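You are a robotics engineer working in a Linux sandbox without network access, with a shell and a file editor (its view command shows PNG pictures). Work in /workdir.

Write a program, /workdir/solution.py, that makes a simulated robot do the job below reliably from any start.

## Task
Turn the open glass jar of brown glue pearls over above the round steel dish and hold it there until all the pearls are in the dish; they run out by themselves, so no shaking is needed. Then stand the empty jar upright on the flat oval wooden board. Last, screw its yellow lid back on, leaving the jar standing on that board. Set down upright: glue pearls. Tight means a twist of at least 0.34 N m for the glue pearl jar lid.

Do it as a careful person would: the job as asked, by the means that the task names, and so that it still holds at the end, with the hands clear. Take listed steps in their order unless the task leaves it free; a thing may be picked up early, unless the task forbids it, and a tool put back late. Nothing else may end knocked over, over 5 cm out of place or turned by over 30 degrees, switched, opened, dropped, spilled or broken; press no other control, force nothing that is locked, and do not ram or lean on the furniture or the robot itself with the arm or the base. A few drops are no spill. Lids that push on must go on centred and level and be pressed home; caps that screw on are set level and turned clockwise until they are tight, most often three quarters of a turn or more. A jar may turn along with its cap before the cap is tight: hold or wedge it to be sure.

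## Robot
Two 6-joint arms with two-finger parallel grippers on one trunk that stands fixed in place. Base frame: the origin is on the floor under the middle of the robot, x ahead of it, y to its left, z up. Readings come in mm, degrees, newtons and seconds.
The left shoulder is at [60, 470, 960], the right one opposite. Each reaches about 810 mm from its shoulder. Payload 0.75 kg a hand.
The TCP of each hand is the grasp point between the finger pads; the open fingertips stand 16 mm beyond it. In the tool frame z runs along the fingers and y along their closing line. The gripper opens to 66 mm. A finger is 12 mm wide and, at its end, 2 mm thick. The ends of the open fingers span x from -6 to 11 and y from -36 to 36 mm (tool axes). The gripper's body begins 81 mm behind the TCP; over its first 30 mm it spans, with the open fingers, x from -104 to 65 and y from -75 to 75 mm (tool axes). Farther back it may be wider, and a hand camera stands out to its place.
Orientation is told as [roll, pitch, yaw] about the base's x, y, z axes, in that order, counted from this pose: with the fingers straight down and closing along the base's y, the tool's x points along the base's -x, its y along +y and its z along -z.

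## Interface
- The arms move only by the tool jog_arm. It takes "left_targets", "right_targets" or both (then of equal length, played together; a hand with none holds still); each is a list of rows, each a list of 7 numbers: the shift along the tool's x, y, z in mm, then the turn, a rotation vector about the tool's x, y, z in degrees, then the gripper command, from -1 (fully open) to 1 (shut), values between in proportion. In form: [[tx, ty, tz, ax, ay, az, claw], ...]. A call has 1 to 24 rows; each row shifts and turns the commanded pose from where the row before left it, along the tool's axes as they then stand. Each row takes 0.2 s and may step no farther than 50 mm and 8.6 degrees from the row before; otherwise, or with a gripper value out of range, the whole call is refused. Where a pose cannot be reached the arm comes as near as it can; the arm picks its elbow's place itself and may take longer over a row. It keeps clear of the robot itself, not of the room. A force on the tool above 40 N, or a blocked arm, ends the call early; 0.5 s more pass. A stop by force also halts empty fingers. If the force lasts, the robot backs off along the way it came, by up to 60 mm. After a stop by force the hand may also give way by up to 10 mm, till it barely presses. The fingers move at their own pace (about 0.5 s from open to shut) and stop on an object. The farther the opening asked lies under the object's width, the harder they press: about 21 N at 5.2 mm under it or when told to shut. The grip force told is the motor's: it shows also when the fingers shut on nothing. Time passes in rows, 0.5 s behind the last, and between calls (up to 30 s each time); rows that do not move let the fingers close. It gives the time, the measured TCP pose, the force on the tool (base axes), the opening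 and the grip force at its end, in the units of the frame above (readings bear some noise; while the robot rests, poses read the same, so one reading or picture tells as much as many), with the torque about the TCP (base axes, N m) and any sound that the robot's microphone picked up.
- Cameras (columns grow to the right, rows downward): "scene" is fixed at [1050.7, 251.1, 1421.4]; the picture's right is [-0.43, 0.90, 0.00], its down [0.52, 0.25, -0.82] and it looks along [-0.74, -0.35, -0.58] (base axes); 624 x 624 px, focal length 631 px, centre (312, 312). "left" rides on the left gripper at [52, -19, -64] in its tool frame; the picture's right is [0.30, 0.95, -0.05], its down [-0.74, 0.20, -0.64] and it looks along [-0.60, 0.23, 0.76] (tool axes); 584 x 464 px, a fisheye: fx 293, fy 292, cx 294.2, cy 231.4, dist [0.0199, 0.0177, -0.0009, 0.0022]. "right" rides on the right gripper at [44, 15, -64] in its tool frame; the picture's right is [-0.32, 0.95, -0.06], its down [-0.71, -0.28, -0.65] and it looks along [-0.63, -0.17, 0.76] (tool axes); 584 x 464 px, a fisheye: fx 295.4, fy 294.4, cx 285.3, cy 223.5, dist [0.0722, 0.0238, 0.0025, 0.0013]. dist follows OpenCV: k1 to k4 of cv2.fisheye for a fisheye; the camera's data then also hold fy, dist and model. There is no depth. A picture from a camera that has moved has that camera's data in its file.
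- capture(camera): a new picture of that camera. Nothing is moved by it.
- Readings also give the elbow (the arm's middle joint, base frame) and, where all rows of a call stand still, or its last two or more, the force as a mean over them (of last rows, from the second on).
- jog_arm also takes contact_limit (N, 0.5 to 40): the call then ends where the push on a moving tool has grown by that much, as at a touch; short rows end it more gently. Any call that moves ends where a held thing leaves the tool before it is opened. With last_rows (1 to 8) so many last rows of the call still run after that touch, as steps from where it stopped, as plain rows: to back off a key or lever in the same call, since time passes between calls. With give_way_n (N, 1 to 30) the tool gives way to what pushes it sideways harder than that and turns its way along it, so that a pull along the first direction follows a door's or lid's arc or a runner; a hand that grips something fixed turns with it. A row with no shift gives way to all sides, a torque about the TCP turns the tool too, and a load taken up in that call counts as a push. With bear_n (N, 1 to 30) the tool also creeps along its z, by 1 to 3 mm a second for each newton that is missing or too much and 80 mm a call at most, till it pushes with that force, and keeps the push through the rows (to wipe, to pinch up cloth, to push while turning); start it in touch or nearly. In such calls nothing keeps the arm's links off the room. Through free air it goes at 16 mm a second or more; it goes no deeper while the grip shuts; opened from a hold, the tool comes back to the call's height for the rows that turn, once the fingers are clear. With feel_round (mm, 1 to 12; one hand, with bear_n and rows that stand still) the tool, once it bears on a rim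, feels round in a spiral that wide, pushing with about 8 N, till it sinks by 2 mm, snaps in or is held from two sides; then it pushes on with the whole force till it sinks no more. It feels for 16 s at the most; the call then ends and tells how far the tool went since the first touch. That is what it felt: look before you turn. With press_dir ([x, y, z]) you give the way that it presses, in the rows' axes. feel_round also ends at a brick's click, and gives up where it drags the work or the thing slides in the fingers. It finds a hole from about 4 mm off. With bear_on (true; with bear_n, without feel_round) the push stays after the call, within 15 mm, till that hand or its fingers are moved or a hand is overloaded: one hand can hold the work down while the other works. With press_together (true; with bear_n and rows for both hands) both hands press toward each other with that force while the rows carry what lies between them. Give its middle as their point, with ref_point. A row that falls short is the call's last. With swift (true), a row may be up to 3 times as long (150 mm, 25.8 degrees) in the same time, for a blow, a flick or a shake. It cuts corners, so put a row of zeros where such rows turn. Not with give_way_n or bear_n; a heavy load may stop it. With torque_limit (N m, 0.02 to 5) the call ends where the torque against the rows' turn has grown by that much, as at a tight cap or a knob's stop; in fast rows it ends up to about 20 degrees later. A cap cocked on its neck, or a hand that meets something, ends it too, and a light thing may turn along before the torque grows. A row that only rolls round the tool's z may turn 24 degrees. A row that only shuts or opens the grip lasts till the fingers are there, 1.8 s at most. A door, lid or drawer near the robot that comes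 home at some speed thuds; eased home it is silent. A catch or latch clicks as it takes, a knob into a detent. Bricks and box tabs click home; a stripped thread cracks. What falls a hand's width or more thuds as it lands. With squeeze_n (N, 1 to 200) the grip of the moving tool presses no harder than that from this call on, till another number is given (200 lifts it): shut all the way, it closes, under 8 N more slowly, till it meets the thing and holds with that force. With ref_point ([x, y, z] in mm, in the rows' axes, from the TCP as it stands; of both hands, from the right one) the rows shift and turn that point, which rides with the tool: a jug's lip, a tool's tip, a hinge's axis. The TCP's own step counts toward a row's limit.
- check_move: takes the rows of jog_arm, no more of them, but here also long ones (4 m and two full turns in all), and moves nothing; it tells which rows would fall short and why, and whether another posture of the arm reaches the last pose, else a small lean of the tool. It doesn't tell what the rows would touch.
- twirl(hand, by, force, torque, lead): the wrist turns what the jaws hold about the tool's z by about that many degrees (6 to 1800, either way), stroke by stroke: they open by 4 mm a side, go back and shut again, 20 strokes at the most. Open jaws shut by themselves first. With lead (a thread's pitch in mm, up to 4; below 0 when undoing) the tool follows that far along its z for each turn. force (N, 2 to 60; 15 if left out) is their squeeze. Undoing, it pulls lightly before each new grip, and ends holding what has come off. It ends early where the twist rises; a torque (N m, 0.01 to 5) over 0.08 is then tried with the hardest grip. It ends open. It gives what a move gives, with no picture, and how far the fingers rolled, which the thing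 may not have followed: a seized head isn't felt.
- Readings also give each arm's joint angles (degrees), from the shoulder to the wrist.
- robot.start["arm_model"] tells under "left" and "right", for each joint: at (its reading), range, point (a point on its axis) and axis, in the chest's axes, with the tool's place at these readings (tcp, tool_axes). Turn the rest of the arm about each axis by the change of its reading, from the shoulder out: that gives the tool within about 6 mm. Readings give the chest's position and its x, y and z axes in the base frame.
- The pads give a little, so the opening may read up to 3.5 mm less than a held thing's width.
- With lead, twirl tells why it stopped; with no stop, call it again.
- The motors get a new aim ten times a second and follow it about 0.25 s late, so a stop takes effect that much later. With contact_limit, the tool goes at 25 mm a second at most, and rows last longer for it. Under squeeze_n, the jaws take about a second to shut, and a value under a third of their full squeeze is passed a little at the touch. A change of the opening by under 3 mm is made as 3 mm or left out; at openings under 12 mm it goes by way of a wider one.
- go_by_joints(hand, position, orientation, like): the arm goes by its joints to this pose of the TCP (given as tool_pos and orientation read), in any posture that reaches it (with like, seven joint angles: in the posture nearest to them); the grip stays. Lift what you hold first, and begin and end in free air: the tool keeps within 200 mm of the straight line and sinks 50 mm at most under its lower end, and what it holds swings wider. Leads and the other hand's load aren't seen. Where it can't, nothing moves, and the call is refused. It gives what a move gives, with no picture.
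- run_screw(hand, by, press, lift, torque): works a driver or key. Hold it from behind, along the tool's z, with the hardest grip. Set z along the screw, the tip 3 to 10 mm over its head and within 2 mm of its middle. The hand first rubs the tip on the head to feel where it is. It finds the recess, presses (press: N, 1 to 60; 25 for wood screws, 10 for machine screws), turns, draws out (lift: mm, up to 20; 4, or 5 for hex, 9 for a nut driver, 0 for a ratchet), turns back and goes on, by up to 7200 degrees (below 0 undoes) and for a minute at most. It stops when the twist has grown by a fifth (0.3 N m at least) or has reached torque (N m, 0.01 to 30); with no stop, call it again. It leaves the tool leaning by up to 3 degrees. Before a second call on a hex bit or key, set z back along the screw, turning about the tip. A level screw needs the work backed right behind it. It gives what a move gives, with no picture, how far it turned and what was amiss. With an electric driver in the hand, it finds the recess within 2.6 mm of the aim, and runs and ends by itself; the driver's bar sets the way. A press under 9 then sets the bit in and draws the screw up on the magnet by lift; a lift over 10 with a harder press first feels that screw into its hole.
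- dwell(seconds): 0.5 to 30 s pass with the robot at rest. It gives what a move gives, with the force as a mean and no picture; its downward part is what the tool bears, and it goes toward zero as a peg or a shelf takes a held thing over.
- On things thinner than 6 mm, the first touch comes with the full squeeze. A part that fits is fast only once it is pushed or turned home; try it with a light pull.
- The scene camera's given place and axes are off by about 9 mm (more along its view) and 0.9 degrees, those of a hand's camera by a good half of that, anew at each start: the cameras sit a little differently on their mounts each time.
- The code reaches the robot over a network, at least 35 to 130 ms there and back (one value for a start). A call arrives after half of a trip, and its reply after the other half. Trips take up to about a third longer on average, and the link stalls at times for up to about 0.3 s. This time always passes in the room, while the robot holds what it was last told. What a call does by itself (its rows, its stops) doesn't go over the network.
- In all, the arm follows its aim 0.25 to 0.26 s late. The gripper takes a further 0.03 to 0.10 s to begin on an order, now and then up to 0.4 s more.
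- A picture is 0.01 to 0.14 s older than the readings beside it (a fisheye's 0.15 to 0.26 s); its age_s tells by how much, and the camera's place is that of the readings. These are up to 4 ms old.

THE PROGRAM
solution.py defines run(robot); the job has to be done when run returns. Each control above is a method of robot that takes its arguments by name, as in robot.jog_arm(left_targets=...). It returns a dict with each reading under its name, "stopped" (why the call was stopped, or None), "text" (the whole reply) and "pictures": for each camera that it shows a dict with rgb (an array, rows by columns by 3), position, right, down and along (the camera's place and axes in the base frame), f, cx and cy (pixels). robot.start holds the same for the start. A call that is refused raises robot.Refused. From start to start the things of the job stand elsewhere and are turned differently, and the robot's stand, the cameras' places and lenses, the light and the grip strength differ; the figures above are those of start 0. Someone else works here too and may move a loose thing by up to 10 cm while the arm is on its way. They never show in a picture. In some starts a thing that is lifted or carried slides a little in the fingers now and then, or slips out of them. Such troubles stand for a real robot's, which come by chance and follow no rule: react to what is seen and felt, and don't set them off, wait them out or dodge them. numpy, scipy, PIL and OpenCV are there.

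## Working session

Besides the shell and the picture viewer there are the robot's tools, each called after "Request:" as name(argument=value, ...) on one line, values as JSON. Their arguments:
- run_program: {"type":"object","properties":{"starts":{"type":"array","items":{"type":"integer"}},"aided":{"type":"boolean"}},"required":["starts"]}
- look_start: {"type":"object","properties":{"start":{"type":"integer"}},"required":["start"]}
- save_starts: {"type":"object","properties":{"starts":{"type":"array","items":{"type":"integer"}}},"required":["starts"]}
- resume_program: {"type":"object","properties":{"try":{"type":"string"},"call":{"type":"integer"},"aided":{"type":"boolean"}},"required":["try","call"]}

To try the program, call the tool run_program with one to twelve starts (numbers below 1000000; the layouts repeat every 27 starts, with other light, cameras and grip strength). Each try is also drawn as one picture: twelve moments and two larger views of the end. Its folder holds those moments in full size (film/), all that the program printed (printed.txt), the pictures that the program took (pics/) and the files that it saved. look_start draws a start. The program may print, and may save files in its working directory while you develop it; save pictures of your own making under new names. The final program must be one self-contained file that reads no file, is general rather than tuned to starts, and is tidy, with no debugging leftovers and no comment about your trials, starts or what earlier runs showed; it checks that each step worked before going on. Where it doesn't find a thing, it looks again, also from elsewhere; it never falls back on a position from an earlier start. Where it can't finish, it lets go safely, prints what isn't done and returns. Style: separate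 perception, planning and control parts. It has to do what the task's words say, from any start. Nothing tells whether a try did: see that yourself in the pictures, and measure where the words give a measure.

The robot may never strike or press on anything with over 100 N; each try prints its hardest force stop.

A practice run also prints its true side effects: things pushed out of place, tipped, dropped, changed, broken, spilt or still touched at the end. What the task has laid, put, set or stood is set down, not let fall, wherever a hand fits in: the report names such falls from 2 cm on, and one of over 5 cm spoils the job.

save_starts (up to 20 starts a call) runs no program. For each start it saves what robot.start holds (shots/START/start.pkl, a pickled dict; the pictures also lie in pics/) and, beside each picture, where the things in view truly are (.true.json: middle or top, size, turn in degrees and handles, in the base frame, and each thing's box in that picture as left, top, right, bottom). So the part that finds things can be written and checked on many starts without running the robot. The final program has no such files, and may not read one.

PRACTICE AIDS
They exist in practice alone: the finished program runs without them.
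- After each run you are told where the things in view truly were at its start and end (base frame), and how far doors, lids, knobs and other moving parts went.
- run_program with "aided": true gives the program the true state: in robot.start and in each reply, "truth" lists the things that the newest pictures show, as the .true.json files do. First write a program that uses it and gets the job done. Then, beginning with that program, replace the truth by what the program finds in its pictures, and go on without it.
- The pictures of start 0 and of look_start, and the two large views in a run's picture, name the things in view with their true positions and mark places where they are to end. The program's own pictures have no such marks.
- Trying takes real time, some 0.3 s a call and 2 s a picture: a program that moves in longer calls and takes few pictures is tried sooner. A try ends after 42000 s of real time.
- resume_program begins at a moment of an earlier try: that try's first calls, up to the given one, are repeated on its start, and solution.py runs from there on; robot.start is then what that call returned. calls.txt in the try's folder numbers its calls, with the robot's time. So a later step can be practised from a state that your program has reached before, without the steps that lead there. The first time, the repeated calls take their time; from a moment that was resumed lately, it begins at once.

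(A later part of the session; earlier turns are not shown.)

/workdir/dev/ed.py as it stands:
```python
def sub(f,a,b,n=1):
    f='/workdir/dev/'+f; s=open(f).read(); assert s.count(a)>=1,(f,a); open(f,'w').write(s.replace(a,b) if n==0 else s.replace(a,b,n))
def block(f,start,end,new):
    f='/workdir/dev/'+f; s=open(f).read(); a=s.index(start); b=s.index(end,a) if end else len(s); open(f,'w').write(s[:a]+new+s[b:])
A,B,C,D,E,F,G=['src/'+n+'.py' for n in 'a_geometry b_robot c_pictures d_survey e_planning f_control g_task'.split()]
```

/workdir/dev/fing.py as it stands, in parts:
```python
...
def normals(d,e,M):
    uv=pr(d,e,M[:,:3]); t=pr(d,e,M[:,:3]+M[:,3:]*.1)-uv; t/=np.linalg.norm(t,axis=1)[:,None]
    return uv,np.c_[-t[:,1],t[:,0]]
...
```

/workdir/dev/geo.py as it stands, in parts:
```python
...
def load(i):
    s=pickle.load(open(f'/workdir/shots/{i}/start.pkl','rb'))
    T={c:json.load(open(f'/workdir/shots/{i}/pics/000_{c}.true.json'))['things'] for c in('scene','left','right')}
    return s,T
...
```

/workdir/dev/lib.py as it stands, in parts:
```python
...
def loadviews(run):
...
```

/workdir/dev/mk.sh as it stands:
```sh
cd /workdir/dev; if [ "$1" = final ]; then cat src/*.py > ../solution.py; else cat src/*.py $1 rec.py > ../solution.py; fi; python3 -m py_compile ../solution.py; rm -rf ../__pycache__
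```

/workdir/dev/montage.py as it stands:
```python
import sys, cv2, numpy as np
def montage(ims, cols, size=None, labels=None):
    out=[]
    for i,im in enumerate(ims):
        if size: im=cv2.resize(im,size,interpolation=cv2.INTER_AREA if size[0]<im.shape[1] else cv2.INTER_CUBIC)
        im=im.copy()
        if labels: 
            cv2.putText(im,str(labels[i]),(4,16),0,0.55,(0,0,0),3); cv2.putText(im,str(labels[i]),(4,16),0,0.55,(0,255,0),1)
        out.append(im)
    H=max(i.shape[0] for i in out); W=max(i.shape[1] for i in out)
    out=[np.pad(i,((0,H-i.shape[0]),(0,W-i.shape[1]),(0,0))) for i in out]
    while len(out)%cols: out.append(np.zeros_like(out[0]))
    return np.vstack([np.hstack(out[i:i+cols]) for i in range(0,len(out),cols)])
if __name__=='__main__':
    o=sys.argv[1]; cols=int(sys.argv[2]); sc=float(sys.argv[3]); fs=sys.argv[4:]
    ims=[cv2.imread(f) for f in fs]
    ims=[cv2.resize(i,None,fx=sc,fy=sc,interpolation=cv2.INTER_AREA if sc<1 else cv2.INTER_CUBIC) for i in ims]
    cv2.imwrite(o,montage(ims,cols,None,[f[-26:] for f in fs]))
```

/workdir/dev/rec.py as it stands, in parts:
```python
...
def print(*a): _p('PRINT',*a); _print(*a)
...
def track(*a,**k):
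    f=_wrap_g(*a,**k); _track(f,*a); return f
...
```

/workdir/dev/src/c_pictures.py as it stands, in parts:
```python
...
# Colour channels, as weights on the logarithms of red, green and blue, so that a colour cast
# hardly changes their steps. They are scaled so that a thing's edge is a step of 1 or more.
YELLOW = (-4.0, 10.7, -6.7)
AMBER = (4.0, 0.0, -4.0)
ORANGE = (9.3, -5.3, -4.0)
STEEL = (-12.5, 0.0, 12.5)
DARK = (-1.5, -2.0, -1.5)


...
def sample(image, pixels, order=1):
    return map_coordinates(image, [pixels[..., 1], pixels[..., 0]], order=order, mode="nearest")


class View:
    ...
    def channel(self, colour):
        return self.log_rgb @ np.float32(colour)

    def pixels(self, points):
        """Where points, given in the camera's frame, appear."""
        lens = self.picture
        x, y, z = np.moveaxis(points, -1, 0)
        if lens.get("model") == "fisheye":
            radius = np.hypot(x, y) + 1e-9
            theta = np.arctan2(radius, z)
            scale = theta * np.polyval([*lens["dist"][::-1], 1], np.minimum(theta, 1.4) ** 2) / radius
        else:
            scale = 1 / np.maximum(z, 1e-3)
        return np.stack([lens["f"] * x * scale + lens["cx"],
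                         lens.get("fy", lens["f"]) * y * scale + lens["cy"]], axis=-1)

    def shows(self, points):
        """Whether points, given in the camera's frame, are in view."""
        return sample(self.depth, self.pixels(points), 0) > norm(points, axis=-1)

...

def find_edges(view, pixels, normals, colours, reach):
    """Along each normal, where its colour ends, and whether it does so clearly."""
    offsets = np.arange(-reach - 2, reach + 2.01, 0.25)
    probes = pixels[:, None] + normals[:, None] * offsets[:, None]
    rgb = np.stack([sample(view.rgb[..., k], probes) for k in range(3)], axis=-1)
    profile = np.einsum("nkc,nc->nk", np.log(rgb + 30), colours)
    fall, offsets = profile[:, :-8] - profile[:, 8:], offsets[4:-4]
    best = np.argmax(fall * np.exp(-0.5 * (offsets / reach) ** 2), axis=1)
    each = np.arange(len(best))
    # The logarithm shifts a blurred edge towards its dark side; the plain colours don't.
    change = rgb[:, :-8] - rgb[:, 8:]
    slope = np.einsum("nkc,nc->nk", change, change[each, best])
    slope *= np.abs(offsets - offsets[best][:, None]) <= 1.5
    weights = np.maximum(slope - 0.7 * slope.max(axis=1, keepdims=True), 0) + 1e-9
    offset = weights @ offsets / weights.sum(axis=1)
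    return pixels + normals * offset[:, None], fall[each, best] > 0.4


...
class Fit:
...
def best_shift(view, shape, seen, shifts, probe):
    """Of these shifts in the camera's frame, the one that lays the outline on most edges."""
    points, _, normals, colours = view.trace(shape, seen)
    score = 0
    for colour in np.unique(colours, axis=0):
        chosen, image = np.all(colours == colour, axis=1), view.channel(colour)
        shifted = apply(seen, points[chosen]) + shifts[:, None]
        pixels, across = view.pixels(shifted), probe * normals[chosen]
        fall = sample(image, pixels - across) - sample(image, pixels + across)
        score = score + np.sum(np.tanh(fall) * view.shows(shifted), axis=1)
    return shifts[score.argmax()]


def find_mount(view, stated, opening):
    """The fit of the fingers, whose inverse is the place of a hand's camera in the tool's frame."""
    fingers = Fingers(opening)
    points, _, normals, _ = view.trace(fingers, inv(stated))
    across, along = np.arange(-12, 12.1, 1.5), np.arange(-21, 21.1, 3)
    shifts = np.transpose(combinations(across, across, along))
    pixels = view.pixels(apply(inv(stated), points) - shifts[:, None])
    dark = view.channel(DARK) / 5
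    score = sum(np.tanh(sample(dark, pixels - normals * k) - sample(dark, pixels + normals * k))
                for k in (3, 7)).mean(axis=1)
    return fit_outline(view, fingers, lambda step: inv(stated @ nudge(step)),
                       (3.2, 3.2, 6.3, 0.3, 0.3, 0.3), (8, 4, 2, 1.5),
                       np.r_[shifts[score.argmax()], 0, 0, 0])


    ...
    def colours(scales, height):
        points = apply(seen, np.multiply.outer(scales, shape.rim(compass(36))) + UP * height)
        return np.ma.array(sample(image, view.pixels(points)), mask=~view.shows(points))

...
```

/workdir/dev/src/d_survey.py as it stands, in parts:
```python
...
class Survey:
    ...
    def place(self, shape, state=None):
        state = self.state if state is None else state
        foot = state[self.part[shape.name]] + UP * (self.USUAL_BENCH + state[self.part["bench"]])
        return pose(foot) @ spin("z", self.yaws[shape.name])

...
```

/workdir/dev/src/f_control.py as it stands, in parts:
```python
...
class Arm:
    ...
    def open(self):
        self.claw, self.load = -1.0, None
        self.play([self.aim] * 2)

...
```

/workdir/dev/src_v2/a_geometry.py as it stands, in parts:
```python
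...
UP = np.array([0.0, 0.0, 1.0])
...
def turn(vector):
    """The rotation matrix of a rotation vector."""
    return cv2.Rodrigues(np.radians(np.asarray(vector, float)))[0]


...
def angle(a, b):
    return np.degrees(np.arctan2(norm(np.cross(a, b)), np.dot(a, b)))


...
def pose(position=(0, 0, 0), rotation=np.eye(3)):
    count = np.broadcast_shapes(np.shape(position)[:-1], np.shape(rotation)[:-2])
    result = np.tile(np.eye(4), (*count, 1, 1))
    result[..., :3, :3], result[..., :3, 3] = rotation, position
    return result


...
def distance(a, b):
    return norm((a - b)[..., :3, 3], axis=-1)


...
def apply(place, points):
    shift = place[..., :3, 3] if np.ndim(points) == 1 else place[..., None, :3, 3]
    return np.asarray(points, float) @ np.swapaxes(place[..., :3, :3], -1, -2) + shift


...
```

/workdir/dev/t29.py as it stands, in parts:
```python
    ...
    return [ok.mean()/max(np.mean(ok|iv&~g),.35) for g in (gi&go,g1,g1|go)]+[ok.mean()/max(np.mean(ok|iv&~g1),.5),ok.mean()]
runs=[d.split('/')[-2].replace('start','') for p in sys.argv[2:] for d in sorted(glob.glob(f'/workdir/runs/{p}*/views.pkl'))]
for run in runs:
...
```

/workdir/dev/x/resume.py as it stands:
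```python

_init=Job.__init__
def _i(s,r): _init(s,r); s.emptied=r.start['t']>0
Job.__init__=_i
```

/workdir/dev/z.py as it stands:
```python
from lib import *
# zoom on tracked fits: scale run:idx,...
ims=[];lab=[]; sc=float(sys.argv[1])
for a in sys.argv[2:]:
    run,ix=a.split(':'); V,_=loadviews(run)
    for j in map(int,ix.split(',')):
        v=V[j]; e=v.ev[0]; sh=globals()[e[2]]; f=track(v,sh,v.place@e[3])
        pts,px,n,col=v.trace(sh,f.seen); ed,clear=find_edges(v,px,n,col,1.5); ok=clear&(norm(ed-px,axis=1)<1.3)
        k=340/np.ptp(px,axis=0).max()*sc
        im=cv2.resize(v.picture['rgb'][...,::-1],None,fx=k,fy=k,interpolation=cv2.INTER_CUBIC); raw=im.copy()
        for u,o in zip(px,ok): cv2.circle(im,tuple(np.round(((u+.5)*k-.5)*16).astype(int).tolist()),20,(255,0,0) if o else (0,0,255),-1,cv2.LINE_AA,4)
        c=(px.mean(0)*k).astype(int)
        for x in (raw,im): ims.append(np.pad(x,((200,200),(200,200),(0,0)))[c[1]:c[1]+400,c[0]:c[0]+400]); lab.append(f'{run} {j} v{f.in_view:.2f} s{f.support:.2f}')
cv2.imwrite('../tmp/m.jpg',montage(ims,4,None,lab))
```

```bash
cd /workdir/dev; python3 - <<'E'
import pickle,numpy as np
np.set_printoptions(precision=2,suppress=True,linewidth=200)
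R=sum([pickle.load(open(f'/workdir/tmp/t29_{k}.pkl','rb')) for k in 'ab'],[])
P={(r[0],r[1],r[3]):r for r in R if r[4]==0}
for sh in sorted({r[3] for r in R}):
    neg=[r for r in R if r[3]==sh and r[4]>0 and r[5]>5 and r[8]>0.5 and r[12]<P[r[0],r[1],r[3]][12]-0.08]
    print(sh,len([r for r in R if r[3]==sh and r[4]>0]))
    for r in sorted(neg,key=lambda r:-r[8])[:14]: print('   ',r[0],r[1],r[2],'d %.0f tilt %.0f dz %.0f'%r[5:8],np.array(r[8:])[[0,4]])
print([ (r[0],r[1],r[2][0],r[3],round(r[8],2)) for r in R if r[4]==0 and r[8]<.7 and r[2]!='scene' and r[3] in('JAR','LID','DISH','BOARD')])
E
```

```text
BOARD 366
    030_8 3 left d 11 tilt 0 dz 7 [0.9 0.9]
    021_14 0 left d 7 tilt 5 dz -4 [0.84 0.41]
    031_16 2 scene d 7 tilt 2 dz -4 [0.77 0.77]
    031_16 19 scene d 10 tilt 4 dz -9 [0.77 0.77]
    021_0 61 right d 8 tilt 1 dz 7 [0.71 0.28]
    021_0 45 scene d 17 tilt 6 dz 12 [0.71 0.62]
    031_7 3 left d 13 tilt 11 dz 6 [0.7 0.5]
    031_2 20 scene d 6 tilt 4 dz -7 [0.68 0.56]
    021_14 0 left d 10 tilt 4 dz -7 [0.66 0.31]
    031_15 21 scene d 30 tilt 2 dz -23 [0.64 0.53]
    031_3 2 scene d 38 tilt 4 dz 30 [0.62 0.62]
    030_11 31 scene d 7 tilt 6 dz -8 [0.61 0.43]
    031_3 3 left d 23 tilt 10 dz 20 [0.61 0.54]
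    021_14 3 left d 39 tilt 6 dz 13 [0.59 0.21]
CAPPED 302
    031_15 57 scene d 42 tilt 12 dz 26 [0.82 0.82]
    031_9 56 scene d 44 tilt 2 dz -8 [0.82 0.82]
    030_4 53 scene d 34 tilt 2 dz -6 [0.79 0.79]
    021_14 69 right d 9 tilt 9 dz -4 [0.74 0.36]
    021_14 61 left d 6 tilt 6 dz 3 [0.64 0.54]
    031_10 58 right d 47 tilt 12 dz 14 [0.62 0.43]
    031_3 63 left d 22 tilt 8 dz 7 [0.6  0.43]
    031_10 48 right d 17 tilt 5 dz 4 [0.58 0.43]
    031_9 51 left d 47 tilt 22 dz 30 [0.58 0.44]
    031_6 59 scene d 8 tilt 7 dz 5 [0.57 0.57]
    031_10 63 right d 77 tilt 11 dz 18 [0.56 0.38]
    031_12 64 right d 17 tilt 5 dz 4 [0.56 0.4 ]
    030_1 51 left d 39 tilt 21 dz 22 [0.56 0.28]
    030_5 55 left d 22 tilt 20 dz 7 [0.56 0.56]
DISH 360
    031_14 3 left d 63 tilt 7 dz 21 [0.87 0.31]
    021_5 11 scene d 16 tilt 2 dz 10 [0.72 0.54]
    031_2 12 scene d 10 tilt 9 dz -8 [0.71 0.64]
    031_15 11 scene d 23 tilt 16 dz 18 [0.68 0.68]
    021_7 12 scene d 33 tilt 8 dz 25 [0.68 0.47]
    030_4 13 left d 9 tilt 2 dz -1 [0.65 0.44]
    031_13 13 left d 59 tilt 3 dz 34 [0.64 0.64]
    031_13 14 right d 35 tilt 9 dz 34 [0.63 0.22]
    021_14 2 scene d 83 tilt 3 dz -8 [0.63 0.42]
    031_6 4 right d 36 tilt 16 dz 28 [0.62 0.62]
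    031_0 1 right d 98 tilt 9 dz -0 [0.6 0.6]
    031_7 13 scene d 13 tilt 16 dz -17 [0.6 0.6]
    030_1 4 right d 67 tilt 22 dz 41 [0.58 0.4 ]
    021_7 12 scene d 38 tilt 11 dz 27 [0.58 0.4 ]
JAR 604
    030_5 34 scene d 7 tilt 2 dz -2 [1.   0.88]
    031_10 2 scene d 6 tilt 10 dz 7 [0.88 0.88]
    030_11 47 scene d 18 tilt 4 dz -4 [0.87 0.31]
    031_7 2 scene d 25 tilt 8 dz 15 [0.82 0.82]
    031_7 5 left d 6 tilt 5 dz -5 [0.81 0.81]
    021_14 0 left d 55 tilt 13 dz 7 [0.8  0.28]
    021_0 36 left d 37 tilt 4 dz 12 [0.78 0.78]
    031_6 39 scene d 28 tilt 8 dz 1 [0.74 0.44]
    021_5 70 scene d 15 tilt 8 dz 25 [0.66 0.29]
    021_7 39 right d 14 tilt 22 dz 9 [0.65 0.23]
    021_5 70 scene d 13 tilt 2 dz 17 [0.63 0.22]
    030_2 16 right d 14 tilt 7 dz 10 [0.62 0.62]
    031_6 25 right d 12 tilt 7 dz -5 [0.61 0.61]
    031_6 6 right d 16 tilt 12 dz 7 [0.61 0.61]
JAR_FROM_BELOW 386
    031_3 52 right d 6 tilt 5 dz 1 [0.66 0.66]
    031_16 65 right d 8 tilt 7 dz 2 [0.66 0.66]
    021_5 68 right d 19 tilt 11 dz -4 [0.65 0.44]
    031_6 51 right d 11 tilt 8 dz -2 [0.62 0.62]
    031_6 57 right d 7 tilt 9 dz 1 [0.62 0.62]
    021_5 49 right d 11 tilt 7 dz 3 [0.61 0.61]
    031_9 50 right d 12 tilt 7 dz 4 [0.61 0.61]
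    031_13 28 right d 8 tilt 4 dz 2 [0.61 0.51]
    021_14 57 right d 17 tilt 6 dz -9 [0.61 0.44]
    031_9 40 right d 10 tilt 7 dz 3 [0.61 0.61]
    031_3 27 right d 11 tilt 3 dz -4 [0.6 0.6]
    031_9 48 right d 12 tilt 2 dz -6 [0.59 0.5 ]
    021_5 39 right d 12 tilt 7 dz 4 [0.59 0.59]
    031_3 68 right d 6 tilt 4 dz 1 [0.59 0.59]
LID 290
    031_16 3 left d 9 tilt 7 dz -8 [0.88 0.88]
    021_5 32 left d 5 tilt 4 dz -3 [0.81 0.51]
    021_5 32 left d 6 tilt 5 dz -3 [0.8  0.51]
    021_0 69 left d 5 tilt 1 dz -4 [0.69 0.35]
    030_5 29 left d 6 tilt 6 dz -5 [0.65 0.54]
    031_7 2 scene d 10 tilt 11 dz -9 [0.59 0.59]
    030_4 30 left d 9 tilt 9 dz -8 [0.59 0.59]
    030_11 41 left d 100 tilt 4 dz 23 [0.58 0.27]
    030_1 32 left d 7 tilt 7 dz -2 [0.56 0.56]
    031_15 32 left d 11 tilt 9 dz -10 [0.55 0.55]
    030_8 43 left d 9 tilt 7 dz -5 [0.54 0.51]
    031_3 43 left d 20 tilt 15 dz -19 [0.53 0.49]
    031_2 31 left d 6 tilt 7 dz -4 [0.53 0.46]
    031_9 1 right d 84 tilt 4 dz 2 [0.52 0.45]
[('030_1', 22, 'r', 'BOARD', np.float64(0.05)), ('030_4', 1, 'r', 'DISH', np.float64(0.56)), ('030_4', 4, 'r', 'DISH', np.float64(0.56)), ('030_4', 0, 'l', 'DISH', np.float64(0.62)), ('030_5', 0, 'l', 'DISH', np.float64(0.69)), ('021_0', 0, 'l', 'LID', np.float64(0.7)), ('021_0', 34, 'r', 'JAR', np.float64(0.68)), ('021_14', 5, 'r', 'JAR', np.float64(0.65)), ('021_5', 0, 'l', 'DISH', np.float64(0.69)), ('031_0', 0, 'l', 'LID', np.float64(0.69)), ('031_12', 15, 'l', 'DISH', np.float64(0.61)), ('031_13', 0, 'l', 'BOARD', np.float64(0.67)), ('031_13', 4, 'r', 'DISH', np.float64(0.69)), ('031_13', 1, 'r', 'DISH', np.float64(0.65)), ('031_13', 38, 'l', 'JAR', np.float64(0.65)), ('031_14', 5, 'r', 'JAR', np.float64(0.67)), ('031_14', 7, 'l', 'JAR', np.float64(0.69)), ('031_14', 16,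 'r', 'JAR', np.float64(0.59)), ('031_14', 18, 'l', 'JAR', np.float64(0.65)), ('031_14', 27, 'r', 'JAR', np.float64(0.69)), ('031_14', 29, 'l', 'JAR', np.float64(0.58)), ('031_15', 40, 'l', 'JAR', np.float64(0.69)), ('031_16', 23, 'r', 'BOARD', np.float64(0.63)), ('031_16', 38, 'l', 'JAR', np.float64(0.6)), ('031_2', 37, 'l', 'JAR', np.float64(0.56)), ('031_3', 4, 'r', 'JAR', np.float64(0.63)), ('031_3', 38, 'l', 'JAR', np.float64(0.53)), ('031_3', 51, 'l', 'JAR', np.float64(0.59)), ('031_6', 40, 'l', 'JAR', np.float64(0.49)), ('031_9', 39, 'l', 'JAR', np.float64(0.59))]
```

```bash
cd /workdir/dev; python3 z.py 0.9 031_0:60,66 031_13:56 031_6:40 031_3:38 031_15:49
```

```text
(no output)
```

View /workdir/tmp/m.jpg

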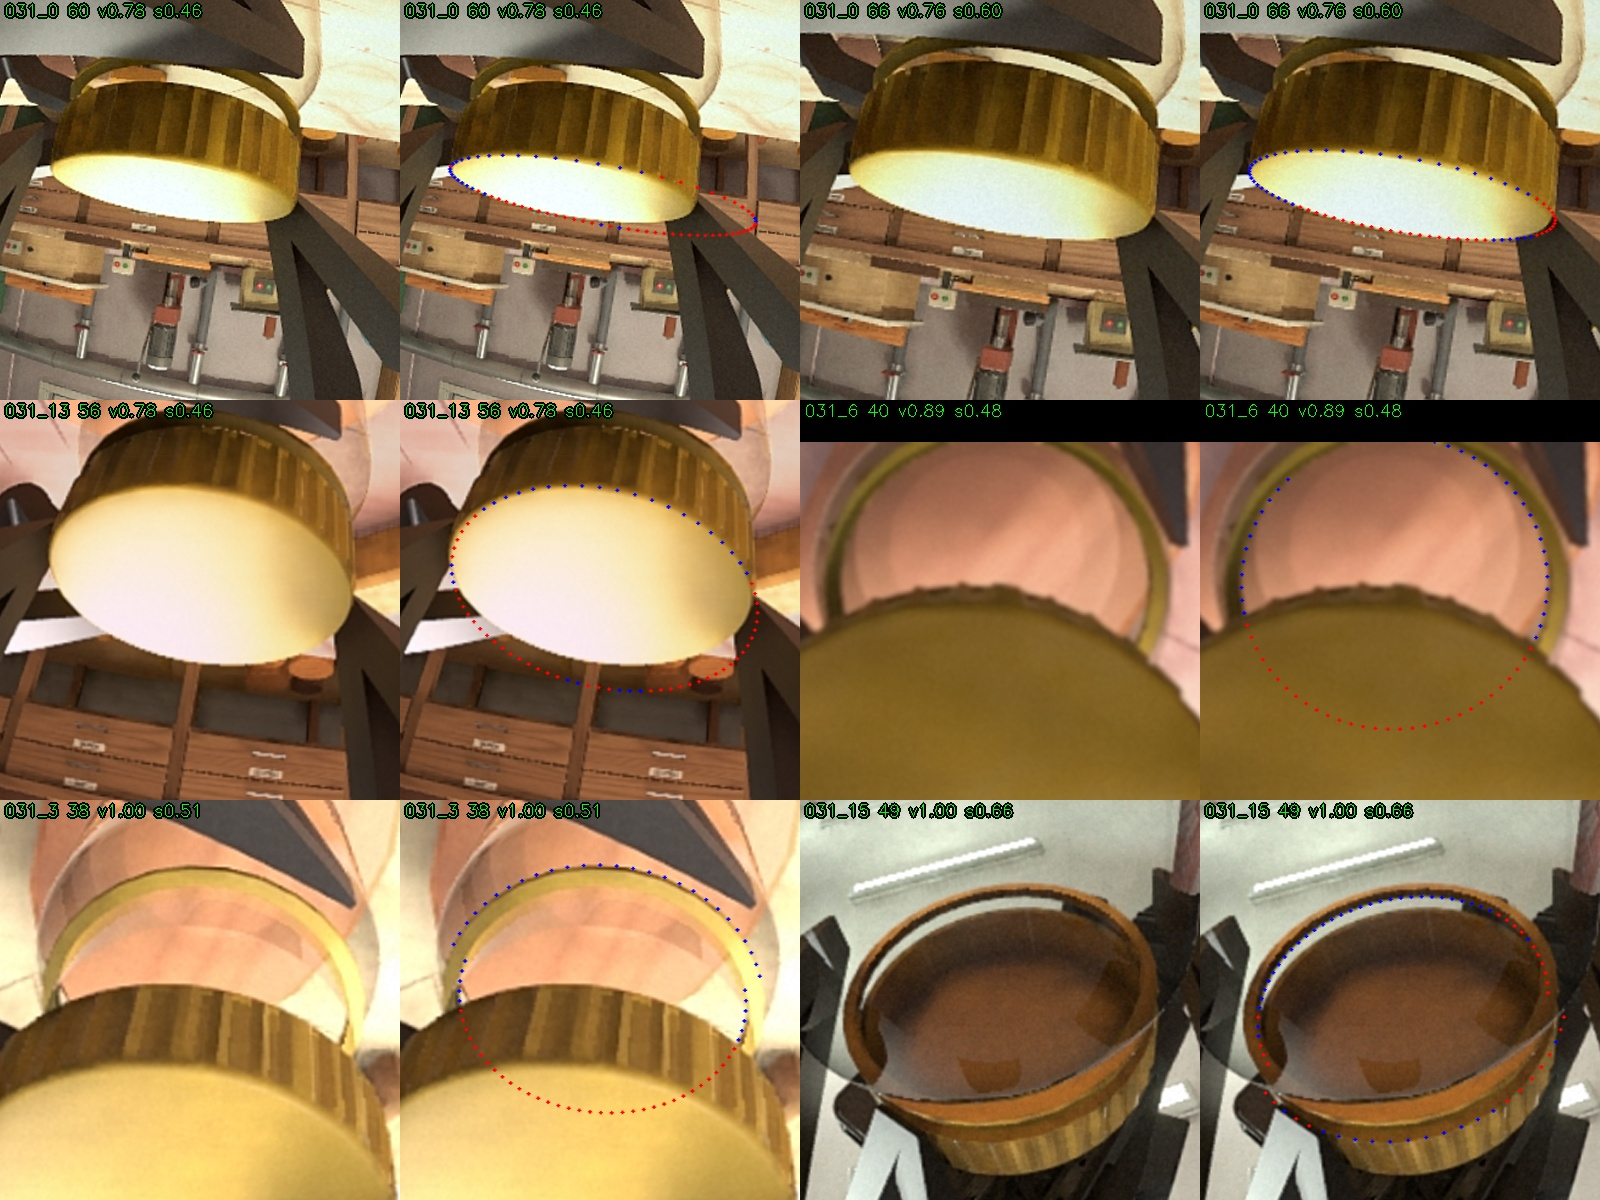

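```bash
cd /workdir/dev; cat > t30.py <<'E'
from lib import *
# re-track all stored sightings from a slightly wrong prior; print stats
rng=np.random.default_rng(0); rows=[]
runs=[d.split('/')[-2].replace('start','') for p in sys.argv[2:] for d in sorted(glob.glob(f'/workdir/runs/{p}*/views.pkl'))]
for run in runs:
    V,ev=loadviews(run); done=set()
    for e in ev:
        if (e[0],e[2]) in done or e[0]>70 or e[0]<5 or (run=='031_14' and e[0]>30) or 'BELOW' in e[2]: continue
        done.add((e[0],e[2])); v=V[e[0]]; sh=globals()[e[2]]; P=v.place@e[3]
        f=track(v,sh,pose(rng.normal(0,2,3))@P); W=v.place@f.seen
        g=track(v,sh,pose(turn(UP*rng.uniform(0,360))[:,0]*rng.uniform(45,100))@P); X=v.place@g.seen
        rows.append((run,e[0],v.cam,e[2]+e[1][:2].replace('le','').replace('mi',''),distance(W@sh.top,P@sh.top),angle(W[:3,2],P[:3,2]),f.support,g.support*(distance(X@sh.top,W@sh.top)>25)))
pickle.dump(rows,open(f'../tmp/t30_{sys.argv[1]}.pkl','wb'))
E
cat > t31.py <<'E'
import pickle,sys,numpy as np
np.set_printoptions(precision=2,suppress=True,linewidth=200)
RR=[pickle.load(open(f'/workdir/tmp/t30_{k}.pkl','rb')) for k in sys.argv[1:]]
for sh in sorted({r[3] for r in RR[0]}):
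  for k,R in zip(sys.argv[1:],RR):
    a=np.array([r[4:] for r in R if r[3]==sh and r[2]!='scene'])
    print(sh.ljust(7),k,len(a),'d',np.percentile(a[:,0],[50,90,97,100]),'ang',np.percentile(a[:,1],[90,97,100]),'s',np.percentile(a[:,2],[0,3,10,25,50]),'neg',np.percentile(a[:,3],[50,90,97,100]))
print([[round(r[6],2) for r in R if r[0]=='031_14' and r[2]!='scene'] for R in RR])
E
python3 t30.py old 031 021_start0 021_start14 030_start1 & sleep 8
python3 - <<'EE'
from ed import *
sub(C,'''# hardly changes their steps. They are scaled so that a thing's edge is a step of 1 or more.
YELLOW = (-4.0, 10.7, -6.7)
AMBER = (4.0, 0.0, -4.0)
ORANGE = (9.3, -5.3, -4.0)
STEEL = (-12.5, 0.0, 12.5)
DARK = (-1.5, -2.0, -1.5)''','''# hardly changes their steps. They are scaled so that a thing's edge is a step of 1 or more.
# The fourth number tells whether the colour may turn white where it shines.
YELLOW = (-4.0, 10.7, -6.7, 1)
AMBER = (4.0, 0.0, -4.0, 0)
ORANGE = (9.3, -5.3, -4.0, 0)
STEEL = (-12.5, 0.0, 12.5, 0)
DARK = (-1.5, -2.0, -1.5, 0)''')
sub(C,'self.log_rgb @ np.float32(colour)','self.log_rgb @ np.float32(colour[:3])')
sub(C,'''    def pixels(self, points):''','''    def colours_at(self, pixels):
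        return np.stack([sample(self.rgb[..., k], pixels) for k in range(3)], axis=-1)

    def pixels(self, points):''')
sub(C,'''def find_edges(''','''def contrast(inside, outside, colours):
    """The step by which each of these colours falls off between two RGB values."""
    fall = np.sum(np.log((inside + 30) / (outside + 30)) * colours[..., :3], axis=-1)
    sheens = [np.maximum(rgb[..., :2].min(axis=-1), 190) / 50 for rgb in (inside, outside)]
    sheen = (sheens[0] - sheens[1]) * colours[..., 3]
    return np.where(sheen > np.maximum(fall, 0.3), sheen, fall)


def find_edges(''')
block(C,'    probes = pixels[:, None]','    best = np.argmax','''    rgb = view.colours_at(pixels[:, None] + normals[:, None] * offsets[:, None])
    fall, offsets = contrast(rgb[:, :-8], rgb[:, 8:], colours[:, None]), offsets[4:-4]
''')
block(C,'    score = 0\n','\n\ndef find_mount','''    shifted = apply(seen, points) + shifts[:, None]
    pixels, across = view.pixels(shifted), probe * normals
    fall = contrast(view.colours_at(pixels - across), view.colours_at(pixels + across), colours)
    return shifts[np.sum(np.tanh(fall) * view.shows(shifted), axis=1).argmax()]
''')
EE
time python3 t30.py new 031 021_start0 021_start14 030_start1; wait; python3 t31.py old new
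```

```text
Traceback (most recent call last):
  File "/workdir/dev/t30.py", line 10, in <module>
    f=track(v,sh,pose(rng.normal(0,2,3))@P); W=v.place@f.seen
  File "/workdir/dev/src/c_pictures.py", line 298, in track
    shift = best_shift(view, shape, seen, shifts, max(1.5, view.picture["f"] / norm(sight)))
  File "/workdir/dev/src/c_pictures.py", line 217, in best_shift
    points, _, normals, colours = view.trace(shape, seen)
                                  ~~~~~~~~~~^^^^^^^^^^^^^
  File "/workdir/dev/src/c_pictures.py", line 150, in trace
    points, directions, colours = shape.outline(inv(seen)[:3, 3])
                                  ~~~~~~~~~~~~~^^^^^^^^^^^^^^^^^^
  File "/workdir/dev/src/c_pictures.py", line 65, in outline
    return np.hsplit(np.vstack(parts), 3)
           ~~~~~~~~~^^^^^^^^^^^^^^^^^^^^^
ValueError: array split does not result in an equal division

real	0m0.490s
user	0m0.492s
sys	0m0.040s
Traceback (most recent call last):
  File "/workdir/dev/t31.py", line 3, in <module>
    RR=[pickle.load(open(f'/workdir/tmp/t30_{k}.pkl','rb')) for k in sys.argv[1:]]
                    ~~~~^^^^^^^^^^^^^^^^^^^^^^^^^^^^^^^^^^
FileNotFoundError: [Errno 2] No such file or directory: '/workdir/tmp/t30_new.pkl'
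```

```bash
cd /workdir/dev; sed -i 's/np.hsplit(np.vstack(parts), 3)/np.hsplit(np.vstack(parts), (3, 6))/' src/c_pictures.py; time python3 t30.py new 031 021_start0 021_start14 030_start1;  python3 t31.py old new
```

```text
BOARD   old 35 d [1.32 5.11 8.89 9.04] ang [1.4  2.47 2.61] s [0.11 0.68 0.9  0.93 0.95] neg [0.08 0.24 0.62 0.77]
BOARD   new 35 d [1.32 5.12 8.89 9.04] ang [1.4  2.47 2.61] s [0.11 0.68 0.9  0.93 0.95] neg [0.08 0.24 0.62 0.77]
CAPPED  old 102 d [ 0.02  2.37  6.35 17.1 ] ang [1.4  3.59 4.69] s [0.26 0.53 0.61 0.75 0.86] neg [0.18 0.41 0.58 0.79]
CAPPED  new 102 d [ 0.05  1.38  2.28 16.76] ang [0.68 1.4  8.65] s [0.58 0.7  0.76 0.84 0.92] neg [0.23 0.48 0.65 0.79]
DISH    old 36 d [ 1.64 13.69 19.41 22.86] ang [ 3.06  4.76 15.3 ] s [0.64 0.68 0.76 0.81 0.89] neg [0.23 0.52 0.64 0.89]
DISH    new 36 d [ 1.64 13.69 19.2  21.39] ang [ 3.06  4.75 15.3 ] s [0.64 0.68 0.76 0.82 0.89] neg [0.22 0.54 0.64 0.89]
JAR     old 116 d [ 0.06  2.27  9.5  20.77] ang [ 1.18  3.83 11.33] s [0.48 0.58 0.66 0.87 0.95] neg [0.11 0.22 0.36 0.77]
JAR     new 116 d [ 0.07  2.21  8.   28.05] ang [1.64 3.43 7.54] s [0.48 0.6  0.76 0.92 0.96] neg [0.13 0.28 0.44 0.81]
JARlo   old 140 d [0.01 0.1  0.22 1.46] ang [0.18 0.57 5.75] s [0.48 0.79 0.91 0.94 0.97] neg [0.09 0.21 0.35 0.56]
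JARlo   new 140 d [0.01 0.11 1.22 1.52] ang [0.23 1.85 5.87] s [0.51 0.78 0.89 0.94 0.97] neg [0.12 0.28 0.47 0.62]
LID     old 50 d [0.01 0.06 0.07 0.11] ang [0.18 0.22 0.24] s [0.76 0.81 0.88 0.93 0.97] neg [0.03 0.21 0.4  0.5 ]
LID     new 50 d [0.01 0.07 0.09 0.26] ang [0.18 0.22 0.55] s [0.76 0.85 0.88 0.95 0.97] neg [0.04 0.19 0.43 0.5 ]
LIDlo   old 63 d [0.01 0.11 0.99 4.92] ang [0.23 1.13 3.22] s [0.58 0.6  0.69 0.79 0.85] neg [0.15 0.36 0.48 0.58]
LIDlo   new 63 d [0.01 0.17 2.18 4.45] ang [0.45 3.13 3.42] s [0.6  0.72 0.77 0.82 0.89] neg [0.15 0.35 0.47 0.58]
[[np.float64(0.64), np.float64(0.69), np.float64(0.93), np.float64(0.87), np.float64(0.6), np.float64(0.64), np.float64(0.86), np.float64(0.9), np.float64(0.71), np.float64(0.57)], [np.float64(0.96), np.float64(0.74), np.float64(0.97), np.float64(0.99), np.float64(0.96), np.float64(0.67), np.float64(0.99), np.float64(0.97), np.float64(0.93), np.float64(0.72)]]
real	5m24.701s
user	5m3.738s
sys	0m13.358s
```

```bash
cd /workdir/dev; sh mk.sh x/resume.py; grep -E "below|relax l" ../runs/031_start16/dbg.txt | cut -c1-130; grep -E "twist|shut|open" ../runs/031_start6/dbg.txt | tail -14 | cut -c1-150
```

```text
[108]   r#41 below s0.95 [ -0.5  -0.4 106.2] tilt 1.3 true [  0.   -1.  106.5] 2 F [3.3, -2.7, 6.9]
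[117]   r#42 below s0.97 [  0.9  -0.4 102.1] tilt 0.6 true [  0.   -1.  101.5] 0 F [2.6, -2.9, 4.5]
[127]   r#43 below s0.95 [ -1.8  -0.9 100.6] tilt 0.0 true [-3.  -1.  99.5] 1 F [8.2, -11.3, 4.0]
[137]   r#44 below s0.95 [-0.7  1.1 99.3] tilt 0.3 true [-1.   2.  99.5] 1 F [12.2, -17.3, -1.3]
[144]   r#45 below s0.95 [ -0.2  -0.3 100.5] tilt 0.4 true [  0.    1.  101.5] 1 F [7.5, -9.5, -2.3]
[146]   r#46 below s0.95 [ 0.5  0.3 99. ] tilt 0.1 true [ 1.   1.  99.5] 1 F [12.1, -16.9, 1.9]
[148]   r#47 below s0.86 [ 0.3  0.5 97.2] tilt 1.7 true [ 1.   1.  96.5] 3 F [7.1, -8.4, 13.8]
[150]   r#48 below s0.93 [ 0.3  0.4 96. ] tilt 4.4 true [ 1.   1.  96.5] 4 F [1.7, 1.1, 10.9]
[152]   r#49 below s0.93 [ 0.3  0.1 95.8] tilt 5.1 true [ 1.   1.  96.5] 4 F [3.8, -1.4, 14.9]
[154]   r#50 below s0.95 [ 0.4 -0.2 94.9] tilt 7.0 true [ 1.   1.  94.5] 8 F [2.5, 0.8, 14.6]
[156]   r#51 below s0.96 [-0.1 -0.8 91.4] tilt 7.1 true [ 0.   0.  91.5] 4 F [-3.9, 5.7, 10.2]
[158]   r#52 below s0.98 [-0.1 -0.9 90.5] tilt 4.6 true [ 0.   0.  90.5] 3 F [2.2, -1.8, 15.7]
[159] relax l t183  [355.9  90.4 923.3] F [-4  6 -3] w [59.6, 65.9] jar[350, 95, 866]y80t0 lid[350, 95, 914]y112t0
[162]   r#54 below s0.93 [ -0.3   0.5 106.7] tilt 3.4 true [  0.    1.  107.5] 3 F [-11.4, 18.9, -4.3]
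[165]   r#55 below s0.98 [  0.2  -0.6 100.2] tilt 0.8 true [  1.    0.  101.5] 1 F [12.4, -20.0, 1.0]
[167]   r#56 below s0.98 [  0.1  -0.7 100.4] tilt 0.8 true [  0.    0.  100.5] 1 F [3.4, -4.3, 5.9]
[169]   r#57 below s0.97 [ 0.1 -0.4 97.1] tilt 0.6 true [ 1.   0.  96.5] 0 F [-1.7, 4.0, 2.8]
[171]   r#58 below s0.93 [-0.1  0.1 94.3] tilt 0.4 true [ 1.   1.  94.5] 1 F [3.3, -4.0, 6.2]
[173]   r#59 below s0.94 [-0.4 -0.2 90.8] tilt 0.8 true [ 0.   0.  90.5] 1 F [-1.7, 4.0, 3.9]
[175]   r#60 below s0.92 [-0.1 -0.4 89.3] tilt 1.1 true [ 0.   0.  89.5] 0 F [-12.0, 18.4, -1.9]
[244] relax l t263  [356.6  89.2 921.9] F [ 10 -14   6] w [59.9, 65.9] jar[351, 94, 866]y79t0 lid[351, 94, 911]y-158t0
[185] twist l t222 0.12 [413.6 135.3 929.5] F [-13  13   0] w [59.6, 65.4] jar[411, 134, 874]y-171t0 lid[411, 134, 919]y149t0
[186] twist l t223 0.14 [413.7 135.  929.5] F [-10  10   0] w [59.6, 65.4] jar[411, 134, 874]y-171t0 lid[411, 134, 919]y139t0
[187] twist l t224 0.13 [413.6 134.8 929.4] F [-12  12  -1] w [59.6, 65.4] jar[411, 135, 874]y-171t0 lid[411, 135, 919]y129t0
[188] twist l t225 0.35 [413.8 134.6 929. ] F [-15  14   0] w [59.6, 65.4] jar[411, 134, 874]y-171t0 lid[411, 135, 919]y119t0
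[189] twist l t226 0.59 [413.7 134.4 929. ] F [-13  12   0] w [59.6, 65.4] jar[411, 135, 874]y-171t0 lid[411, 135, 919]y110t0
[190] twist l t228 0.77 [413.7 134.1 928.8] F [-16  15   0] w [59.6, 65.4] jar[411, 135, 874]y-171t0 lid[411, 135, 919]y101t0
[191] open l t228  [415.2 132.9 928.9] F [-3  4  2] w [66.0, 65.4] jar[411, 134, 874]y-171t0 lid[411, 134, 919]y101t0
[196] shut l t234  [414.  135.8 929.7] F [-14  13   0] w [60.0, 65.4] jar[411, 135, 874]y-171t0 lid[411, 135, 919]y101t0
[197] twist l t235 1.87 [414.9 135.5 929.8] F [-4  2  2] w [60.0, 65.4] jar[411, 134, 874]y-171t0 lid[411, 134, 919]y98t0
[198] open l t236  [415.3 134.1 929.5] F [-4  4  1] w [66.0, 65.4] jar[411, 134, 874]y-171t0 lid[411, 134, 919]y98t0
[199] shut l t238  [415.3 135.  929.4] F [-12  14   0] w [59.6, 65.4] jar[412, 134, 874]y-171t0 lid[412, 134, 919]y98t0
[201] open r t240  [412.8 129.7 903.3] F [ 4  5 14] w [59.6, 66.0] jar[412, 134, 874]y-171t0 lid[412, 134, 919]y98t0
[207] open r t246  [412.7 130.6 911. ] F [-11 -13   6] w [59.6, 66.0] jar[412, 133, 874]y-171t0 lid[412, 133, 919]y98t0
[211] open l t252  [415.7 134.  930.5] F [ 7 -6  2] w [66.0, 66.0] jar[413, 133, 874]y-171t0 lid[413, 133, 919]y98t0
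```

Request:
run_program(starts=[14,17,18,19,20,21,22,23,24,25,26,27], aided=true)

```text
start 14: the program ran to its end; ended at 339 s after 250 calls; force stops 0; side effects: none; picture: runs/032_start14/film.png
truly, at the start (base frame, mm): glue pearl jar middle [351.0, -5.0, 842.0], turned -173.0 degrees; screw dish middle [638.0, -186.0, 811.0], turned -119.0 degrees; oval beech plaque middle [444.0, 90.0, 804.0], turned 86.0 degrees; glue pearl jar lid middle [422.0, 228.0, 801.0], turned -17.0 degrees
truly, at the end (base frame, mm): glue pearl jar middle [444.0, 91.0, 864.0], turned -174.0 degrees; screw dish middle [638.0, -186.0, 811.0], turned -119.0 degrees; oval beech plaque middle [444.0, 91.0, 804.0], turned 86.0 degrees; glue pearl jar lid middle [444.0, 91.0, 909.0], turned 118.0 degrees; crepe rubber cleaning stick middle [614.0, 310.0, 811.0], turned 96.0 degrees
Trouble: stopped in row 6 (right hand): the held thing left the tool; the commanded pose is now the measured one

start 17: the program ran to its end; ended at 238 s after 180 calls; force stops 0; side effects: none; picture: runs/032_start17/film.png
truly, at the start (base frame, mm): glue pearl jar middle [405.0, -7.0, 840.0], turned -70.0 degrees; screw dish middle [382.0, -143.0, 809.0], turned -91.0 degrees; oval beech plaque middle [309.0, 127.0, 802.0], turned -6.0 degrees; glue pearl jar lid middle [414.0, 222.0, 799.0], turned 46.0 degrees; turner wax stick middle [509.0, -6.0, 801.0], turned 98.0 degrees; crepe rubber cleaning stick middle [558.0, 343.0, 809.0], turned 65.0 degrees
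truly, at the end (base frame, mm): glue pearl jar middle [312.0, 129.0, 862.0], turned -97.0 degrees; screw dish middle [382.0, -143.0, 809.0], turned -91.0 degrees; oval beech plaque middle [309.0, 127.0, 802.0], turned -6.0 degrees; glue pearl jar lid middle [312.0, 129.0, 907.0], turned -146.0 degrees; crepe rubber cleaning stick middle [558.0, 343.0, 809.0], turned 65.0 degrees; turner wax stick middle [509.0, -6.0, 801.0], turned 98.0 degrees

start 18: the program ran to its end; ended at 268 s after 211 calls; force stops 0; side effects: none; picture: runs/032_start18/film.png
truly, at the start (base frame, mm): glue pearl jar middle [426.0, -84.0, 841.0], turned -100.0 degrees; screw dish middle [530.0, -266.0, 810.0], turned -48.0 degrees; oval beech plaque middle [378.0, 85.0, 803.0], turned -169.0 degrees; glue pearl jar lid middle [426.0, 228.0, 799.0], turned -59.0 degrees; turner wax stick middle [540.0, -129.0, 802.0], turned 90.0 degrees; crepe rubber cleaning stick middle [531.0, 215.0, 809.0], turned 79.0 degrees
truly, at the end (base frame, mm): glue pearl jar middle [380.0, 86.0, 863.0], turned -103.0 degrees; screw dish middle [530.0, -266.0, 810.0], turned -48.0 degrees; oval beech plaque middle [378.0, 85.0, 803.0], turned -169.0 degrees; glue pearl jar lid middle [380.0, 86.0, 908.0], turned 100.0 degrees; crepe rubber cleaning stick middle [531.0, 215.0, 809.0], turned 79.0 degrees; turner wax stick middle [540.0, -129.0, 802.0], turned 90.0 degrees

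start 19: the program ran to its end; ended at 328 s after 266 calls; force stops 0; side effects: none; picture: runs/032_start19/film.png
truly, at the start (base frame, mm): glue pearl jar middle [355.0, -163.0, 843.0], turned -131.0 degrees; screw dish middle [531.0, -179.0, 812.0], turned 11.0 degrees; oval beech plaque middle [440.0, 81.0, 805.0], turned -31.0 degrees; glue pearl jar lid middle [496.0, 216.0, 801.0], turned 20.0 degrees; turner wax stick middle [571.0, 29.0, 804.0], turned 85.0 degrees
truly, at the end (base frame, mm): glue pearl jar middle [442.0, 80.0, 865.0], turned -139.0 degrees; screw dish middle [531.0, -179.0, 812.0], turned 11.0 degrees; oval beech plaque middle [440.0, 80.0, 805.0], turned -31.0 degrees; glue pearl jar lid middle [442.0, 80.0, 910.0], turned 130.0 degrees; crepe rubber cleaning stick middle [625.0, 218.0, 811.0], turned 62.0 degrees; turner wax stick middle [571.0, 29.0, 804.0], turned 85.0 degrees

start 20: the program ran to its end; ended at 295 s after 239 calls; force stops 0; side effects: none; picture: runs/032_start20/film.png
truly, at the start (base frame, mm): glue pearl jar middle [415.0, -340.0, 852.0], turned -103.0 degrees; screw dish middle [550.0, -351.0, 821.0], turned 19.0 degrees; oval beech plaque middle [403.0, 29.0, 814.0], turned -9.0 degrees; turner wax stick middle [587.0, -200.0, 813.0], turned 108.0 degrees
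truly, at the end (base frame, mm): glue pearl jar middle [409.0, 29.0, 874.0], turned -82.0 degrees; screw dish middle [550.0, -351.0, 821.0], turned 19.0 degrees; oval beech plaque middle [404.0, 29.0, 814.0], turned -9.0 degrees; glue pearl jar lid middle [409.0, 29.0, 919.0], turned 117.0 degrees; turner wax stick middle [587.0, -200.0, 813.0], turned 108.0 degrees; crepe rubber cleaning stick middle [609.0, 60.0, 820.0], turned 79.0 degrees

start 21: the program ran to its end; ended at 372 s after 304 calls; force stops 0; side effects: none; picture: runs/032_start21/film.png
truly, at the start (base frame, mm): glue pearl jar middle [462.0, 72.0, 851.0], turned 98.0 degrees; screw dish middle [527.0, 208.0, 820.0], turned 13.0 degrees; oval beech plaque middle [563.0, -93.0, 813.0], turned 31.0 degrees; turner wax stick middle [373.0, 85.0, 812.0], turned -108.0 degrees; crepe rubber cleaning stick middle [389.0, -223.0, 820.0], turned -51.0 degrees; glue pearl jar lid middle [555.0, -289.0, 810.0], turned -174.0 degrees
truly, at the end (base frame, mm): glue pearl jar middle [547.0, -105.0, 873.0], turned 97.0 degrees; screw dish middle [527.0, 208.0, 820.0], turned 13.0 degrees; oval beech plaque middle [563.0, -93.0, 813.0], turned 31.0 degrees; crepe rubber cleaning stick middle [389.0, -223.0, 820.0], turned -51.0 degrees; glue pearl jar lid middle [547.0, -105.0, 918.0], turned -70.0 degrees; turner wax stick middle [373.0, 85.0, 812.0], turned -108.0 degrees
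Trouble: stopped in row 6 (left hand): the held thing left the tool; the commanded pose is now the measured one

start 22: the program ran to its end; ended at 488 s after 243 calls; force stops 0; side effects: none; picture: runs/032_start22/film.png
truly, at the start (base frame, mm): glue pearl jar middle [334.0, 22.0, 857.0], turned -48.0 degrees; screw dish middle [337.0, -140.0, 826.0], turned -52.0 degrees; oval beech plaque middle [383.0, 177.0, 819.0], turned 22.0 degrees; glue pearl jar lid middle [424.0, 293.0, 815.0], turned -29.0 degrees; turner wax stick middle [582.0, 131.0, 818.0], turned 61.0 degrees
truly, at the end (base frame, mm): glue pearl jar middle [333.0, -161.0, 861.0], turned -67.0 degrees; screw dish middle [333.0, -157.0, 826.0], turned -48.0 degrees; oval beech plaque middle [383.0, 177.0, 819.0], turned 22.0 degrees; glue pearl jar lid middle [424.0, 293.0, 815.0], turned -29.0 degrees; turner wax stick middle [582.0, 131.0, 818.0], turned 61.0 degrees; crepe rubber cleaning stick middle [593.0, 421.0, 825.0], turned 94.0 degrees
Trouble: stopped in row 6 (right hand): the held thing left the tool; the commanded pose is now the measured one
Trouble: stopped in row 18 (right hand): the held thing left the tool; the commanded pose is now the measured one
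Trouble: not found: jar
Trouble: not found: jar
Trouble: not found: jar
Trouble: not found: jar
Trouble: not found: jar
Trouble: not found: jar
Not done: pearls in the dish, jar on the board, lid screwed tight, last check

start 23: the program ran to its end; ended at 416 s after 344 calls; force stops 0; side effects: none; picture: runs/032_start23/film.png
truly, at the start (base frame, mm): glue pearl jar middle [539.0, -76.0, 850.0], turned -20.0 degrees; screw dish middle [560.0, -238.0, 819.0], turned -98.0 degrees; oval beech plaque middle [493.0, 83.0, 812.0], turned 74.0 degrees; glue pearl jar lid middle [441.0, 229.0, 809.0], turned -38.0 degrees
truly, at the end (base frame, mm): glue pearl jar middle [494.0, 95.0, 872.0], turned -122.0 degrees; screw dish middle [560.0, -238.0, 819.0], turned -98.0 degrees; oval beech plaque middle [494.0, 82.0, 812.0], turned 73.0 degrees; glue pearl jar lid middle [494.0, 95.0, 917.0], turned -63.0 degrees; crepe rubber cleaning stick middle [645.0, 275.0, 819.0], turned 64.0 degrees

start 24: the program ran to its end; ended at 290 s after 219 calls; force stops 0; side effects: none; picture: runs/032_start24/film.png
truly, at the start (base frame, mm): glue pearl jar middle [352.0, -158.0, 842.0], turned -37.0 degrees; screw dish middle [596.0, -208.0, 811.0], turned 96.0 degrees; oval beech plaque middle [494.0, 28.0, 804.0], turned -85.0 degrees; glue pearl jar lid middle [471.0, 182.0, 800.0], turned -28.0 degrees
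truly, at the end (base frame, mm): glue pearl jar middle [493.0, 48.0, 864.0], turned -53.0 degrees; screw dish middle [596.0, -208.0, 811.0], turned 96.0 degrees; oval beech plaque middle [494.0, 28.0, 804.0], turned -85.0 degrees; glue pearl jar lid middle [493.0, 48.0, 909.0], turned 52.0 degrees; crepe rubber cleaning stick middle [653.0, 248.0, 810.0], turned 111.0 degrees

start 25: the program ran to its end; ended at 262 s after 206 calls; force stops 0; side effects: none; picture: runs/032_start25/film.png
truly, at the start (base frame, mm): glue pearl jar middle [452.0, -60.0, 848.0], turned 83.0 degrees; screw dish middle [521.0, -241.0, 817.0], turned -126.0 degrees; oval beech plaque middle [402.0, 130.0, 810.0], turned -34.0 degrees; glue pearl jar lid middle [463.0, 240.0, 807.0], turned -44.0 degrees; turner wax stick middle [577.0, -9.0, 809.0], turned 113.0 degrees
truly, at the end (base frame, mm): glue pearl jar middle [406.0, 129.0, 870.0], turned 78.0 degrees; screw dish middle [521.0, -241.0, 817.0], turned -126.0 degrees; oval beech plaque middle [403.0, 130.0, 810.0], turned -34.0 degrees; glue pearl jar lid middle [406.0, 129.0, 915.0], turned 140.0 degrees; crepe rubber cleaning stick middle [589.0, 336.0, 817.0], turned 110.0 degrees; turner wax stick middle [577.0, -9.0, 809.0], turned 113.0 degrees

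start 26: the program ran to its end; ended at 253 s after 204 calls; force stops 0; side effects: none; picture: runs/032_start26/film.png
truly, at the start (base frame, mm): glue pearl jar middle [272.0, -76.0, 849.0], turned -16.0 degrees; screw dish middle [521.0, -302.0, 818.0], turned 89.0 degrees; oval beech plaque middle [348.0, 67.0, 811.0], turned 140.0 degrees; glue pearl jar lid middle [460.0, 181.0, 807.0], turned 46.0 degrees; turner wax stick middle [565.0, -41.0, 810.0], turned 93.0 degrees; crepe rubber cleaning stick middle [583.0, 180.0, 817.0], turned 122.0 degrees
truly, at the end (base frame, mm): glue pearl jar middle [353.0, 68.0, 871.0], turned -34.0 degrees; screw dish middle [521.0, -302.0, 818.0], turned 89.0 degrees; oval beech plaque middle [348.0, 67.0, 811.0], turned 140.0 degrees; glue pearl jar lid middle [353.0, 68.0, 916.0], turned 26.0 degrees; crepe rubber cleaning stick middle [583.0, 180.0, 817.0], turned 122.0 degrees; turner wax stick middle [565.0, -41.0, 810.0], turned 93.0 degrees

start 27: the program ran to its end; ended at 302 s after 229 calls; force stops 0; side effects: none; picture: runs/032_start27/film.png
truly, at the start (base frame, mm): glue pearl jar middle [410.0, -47.0, 853.0], turned -23.0 degrees; screw dish middle [639.0, -199.0, 822.0], turned 100.0 degrees; oval beech plaque middle [561.0, 28.0, 815.0], turned 80.0 degrees; glue pearl jar lid middle [525.0, 217.0, 811.0], turned -51.0 degrees
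truly, at the end (base frame, mm): glue pearl jar middle [566.0, 51.0, 875.0], turned -51.0 degrees; screw dish middle [639.0, -199.0, 822.0], turned 100.0 degrees; oval beech plaque middle [562.0, 28.0, 815.0], turned 80.0 degrees; glue pearl jar lid middle [566.0, 51.0, 920.0], turned 5.0 degrees
```

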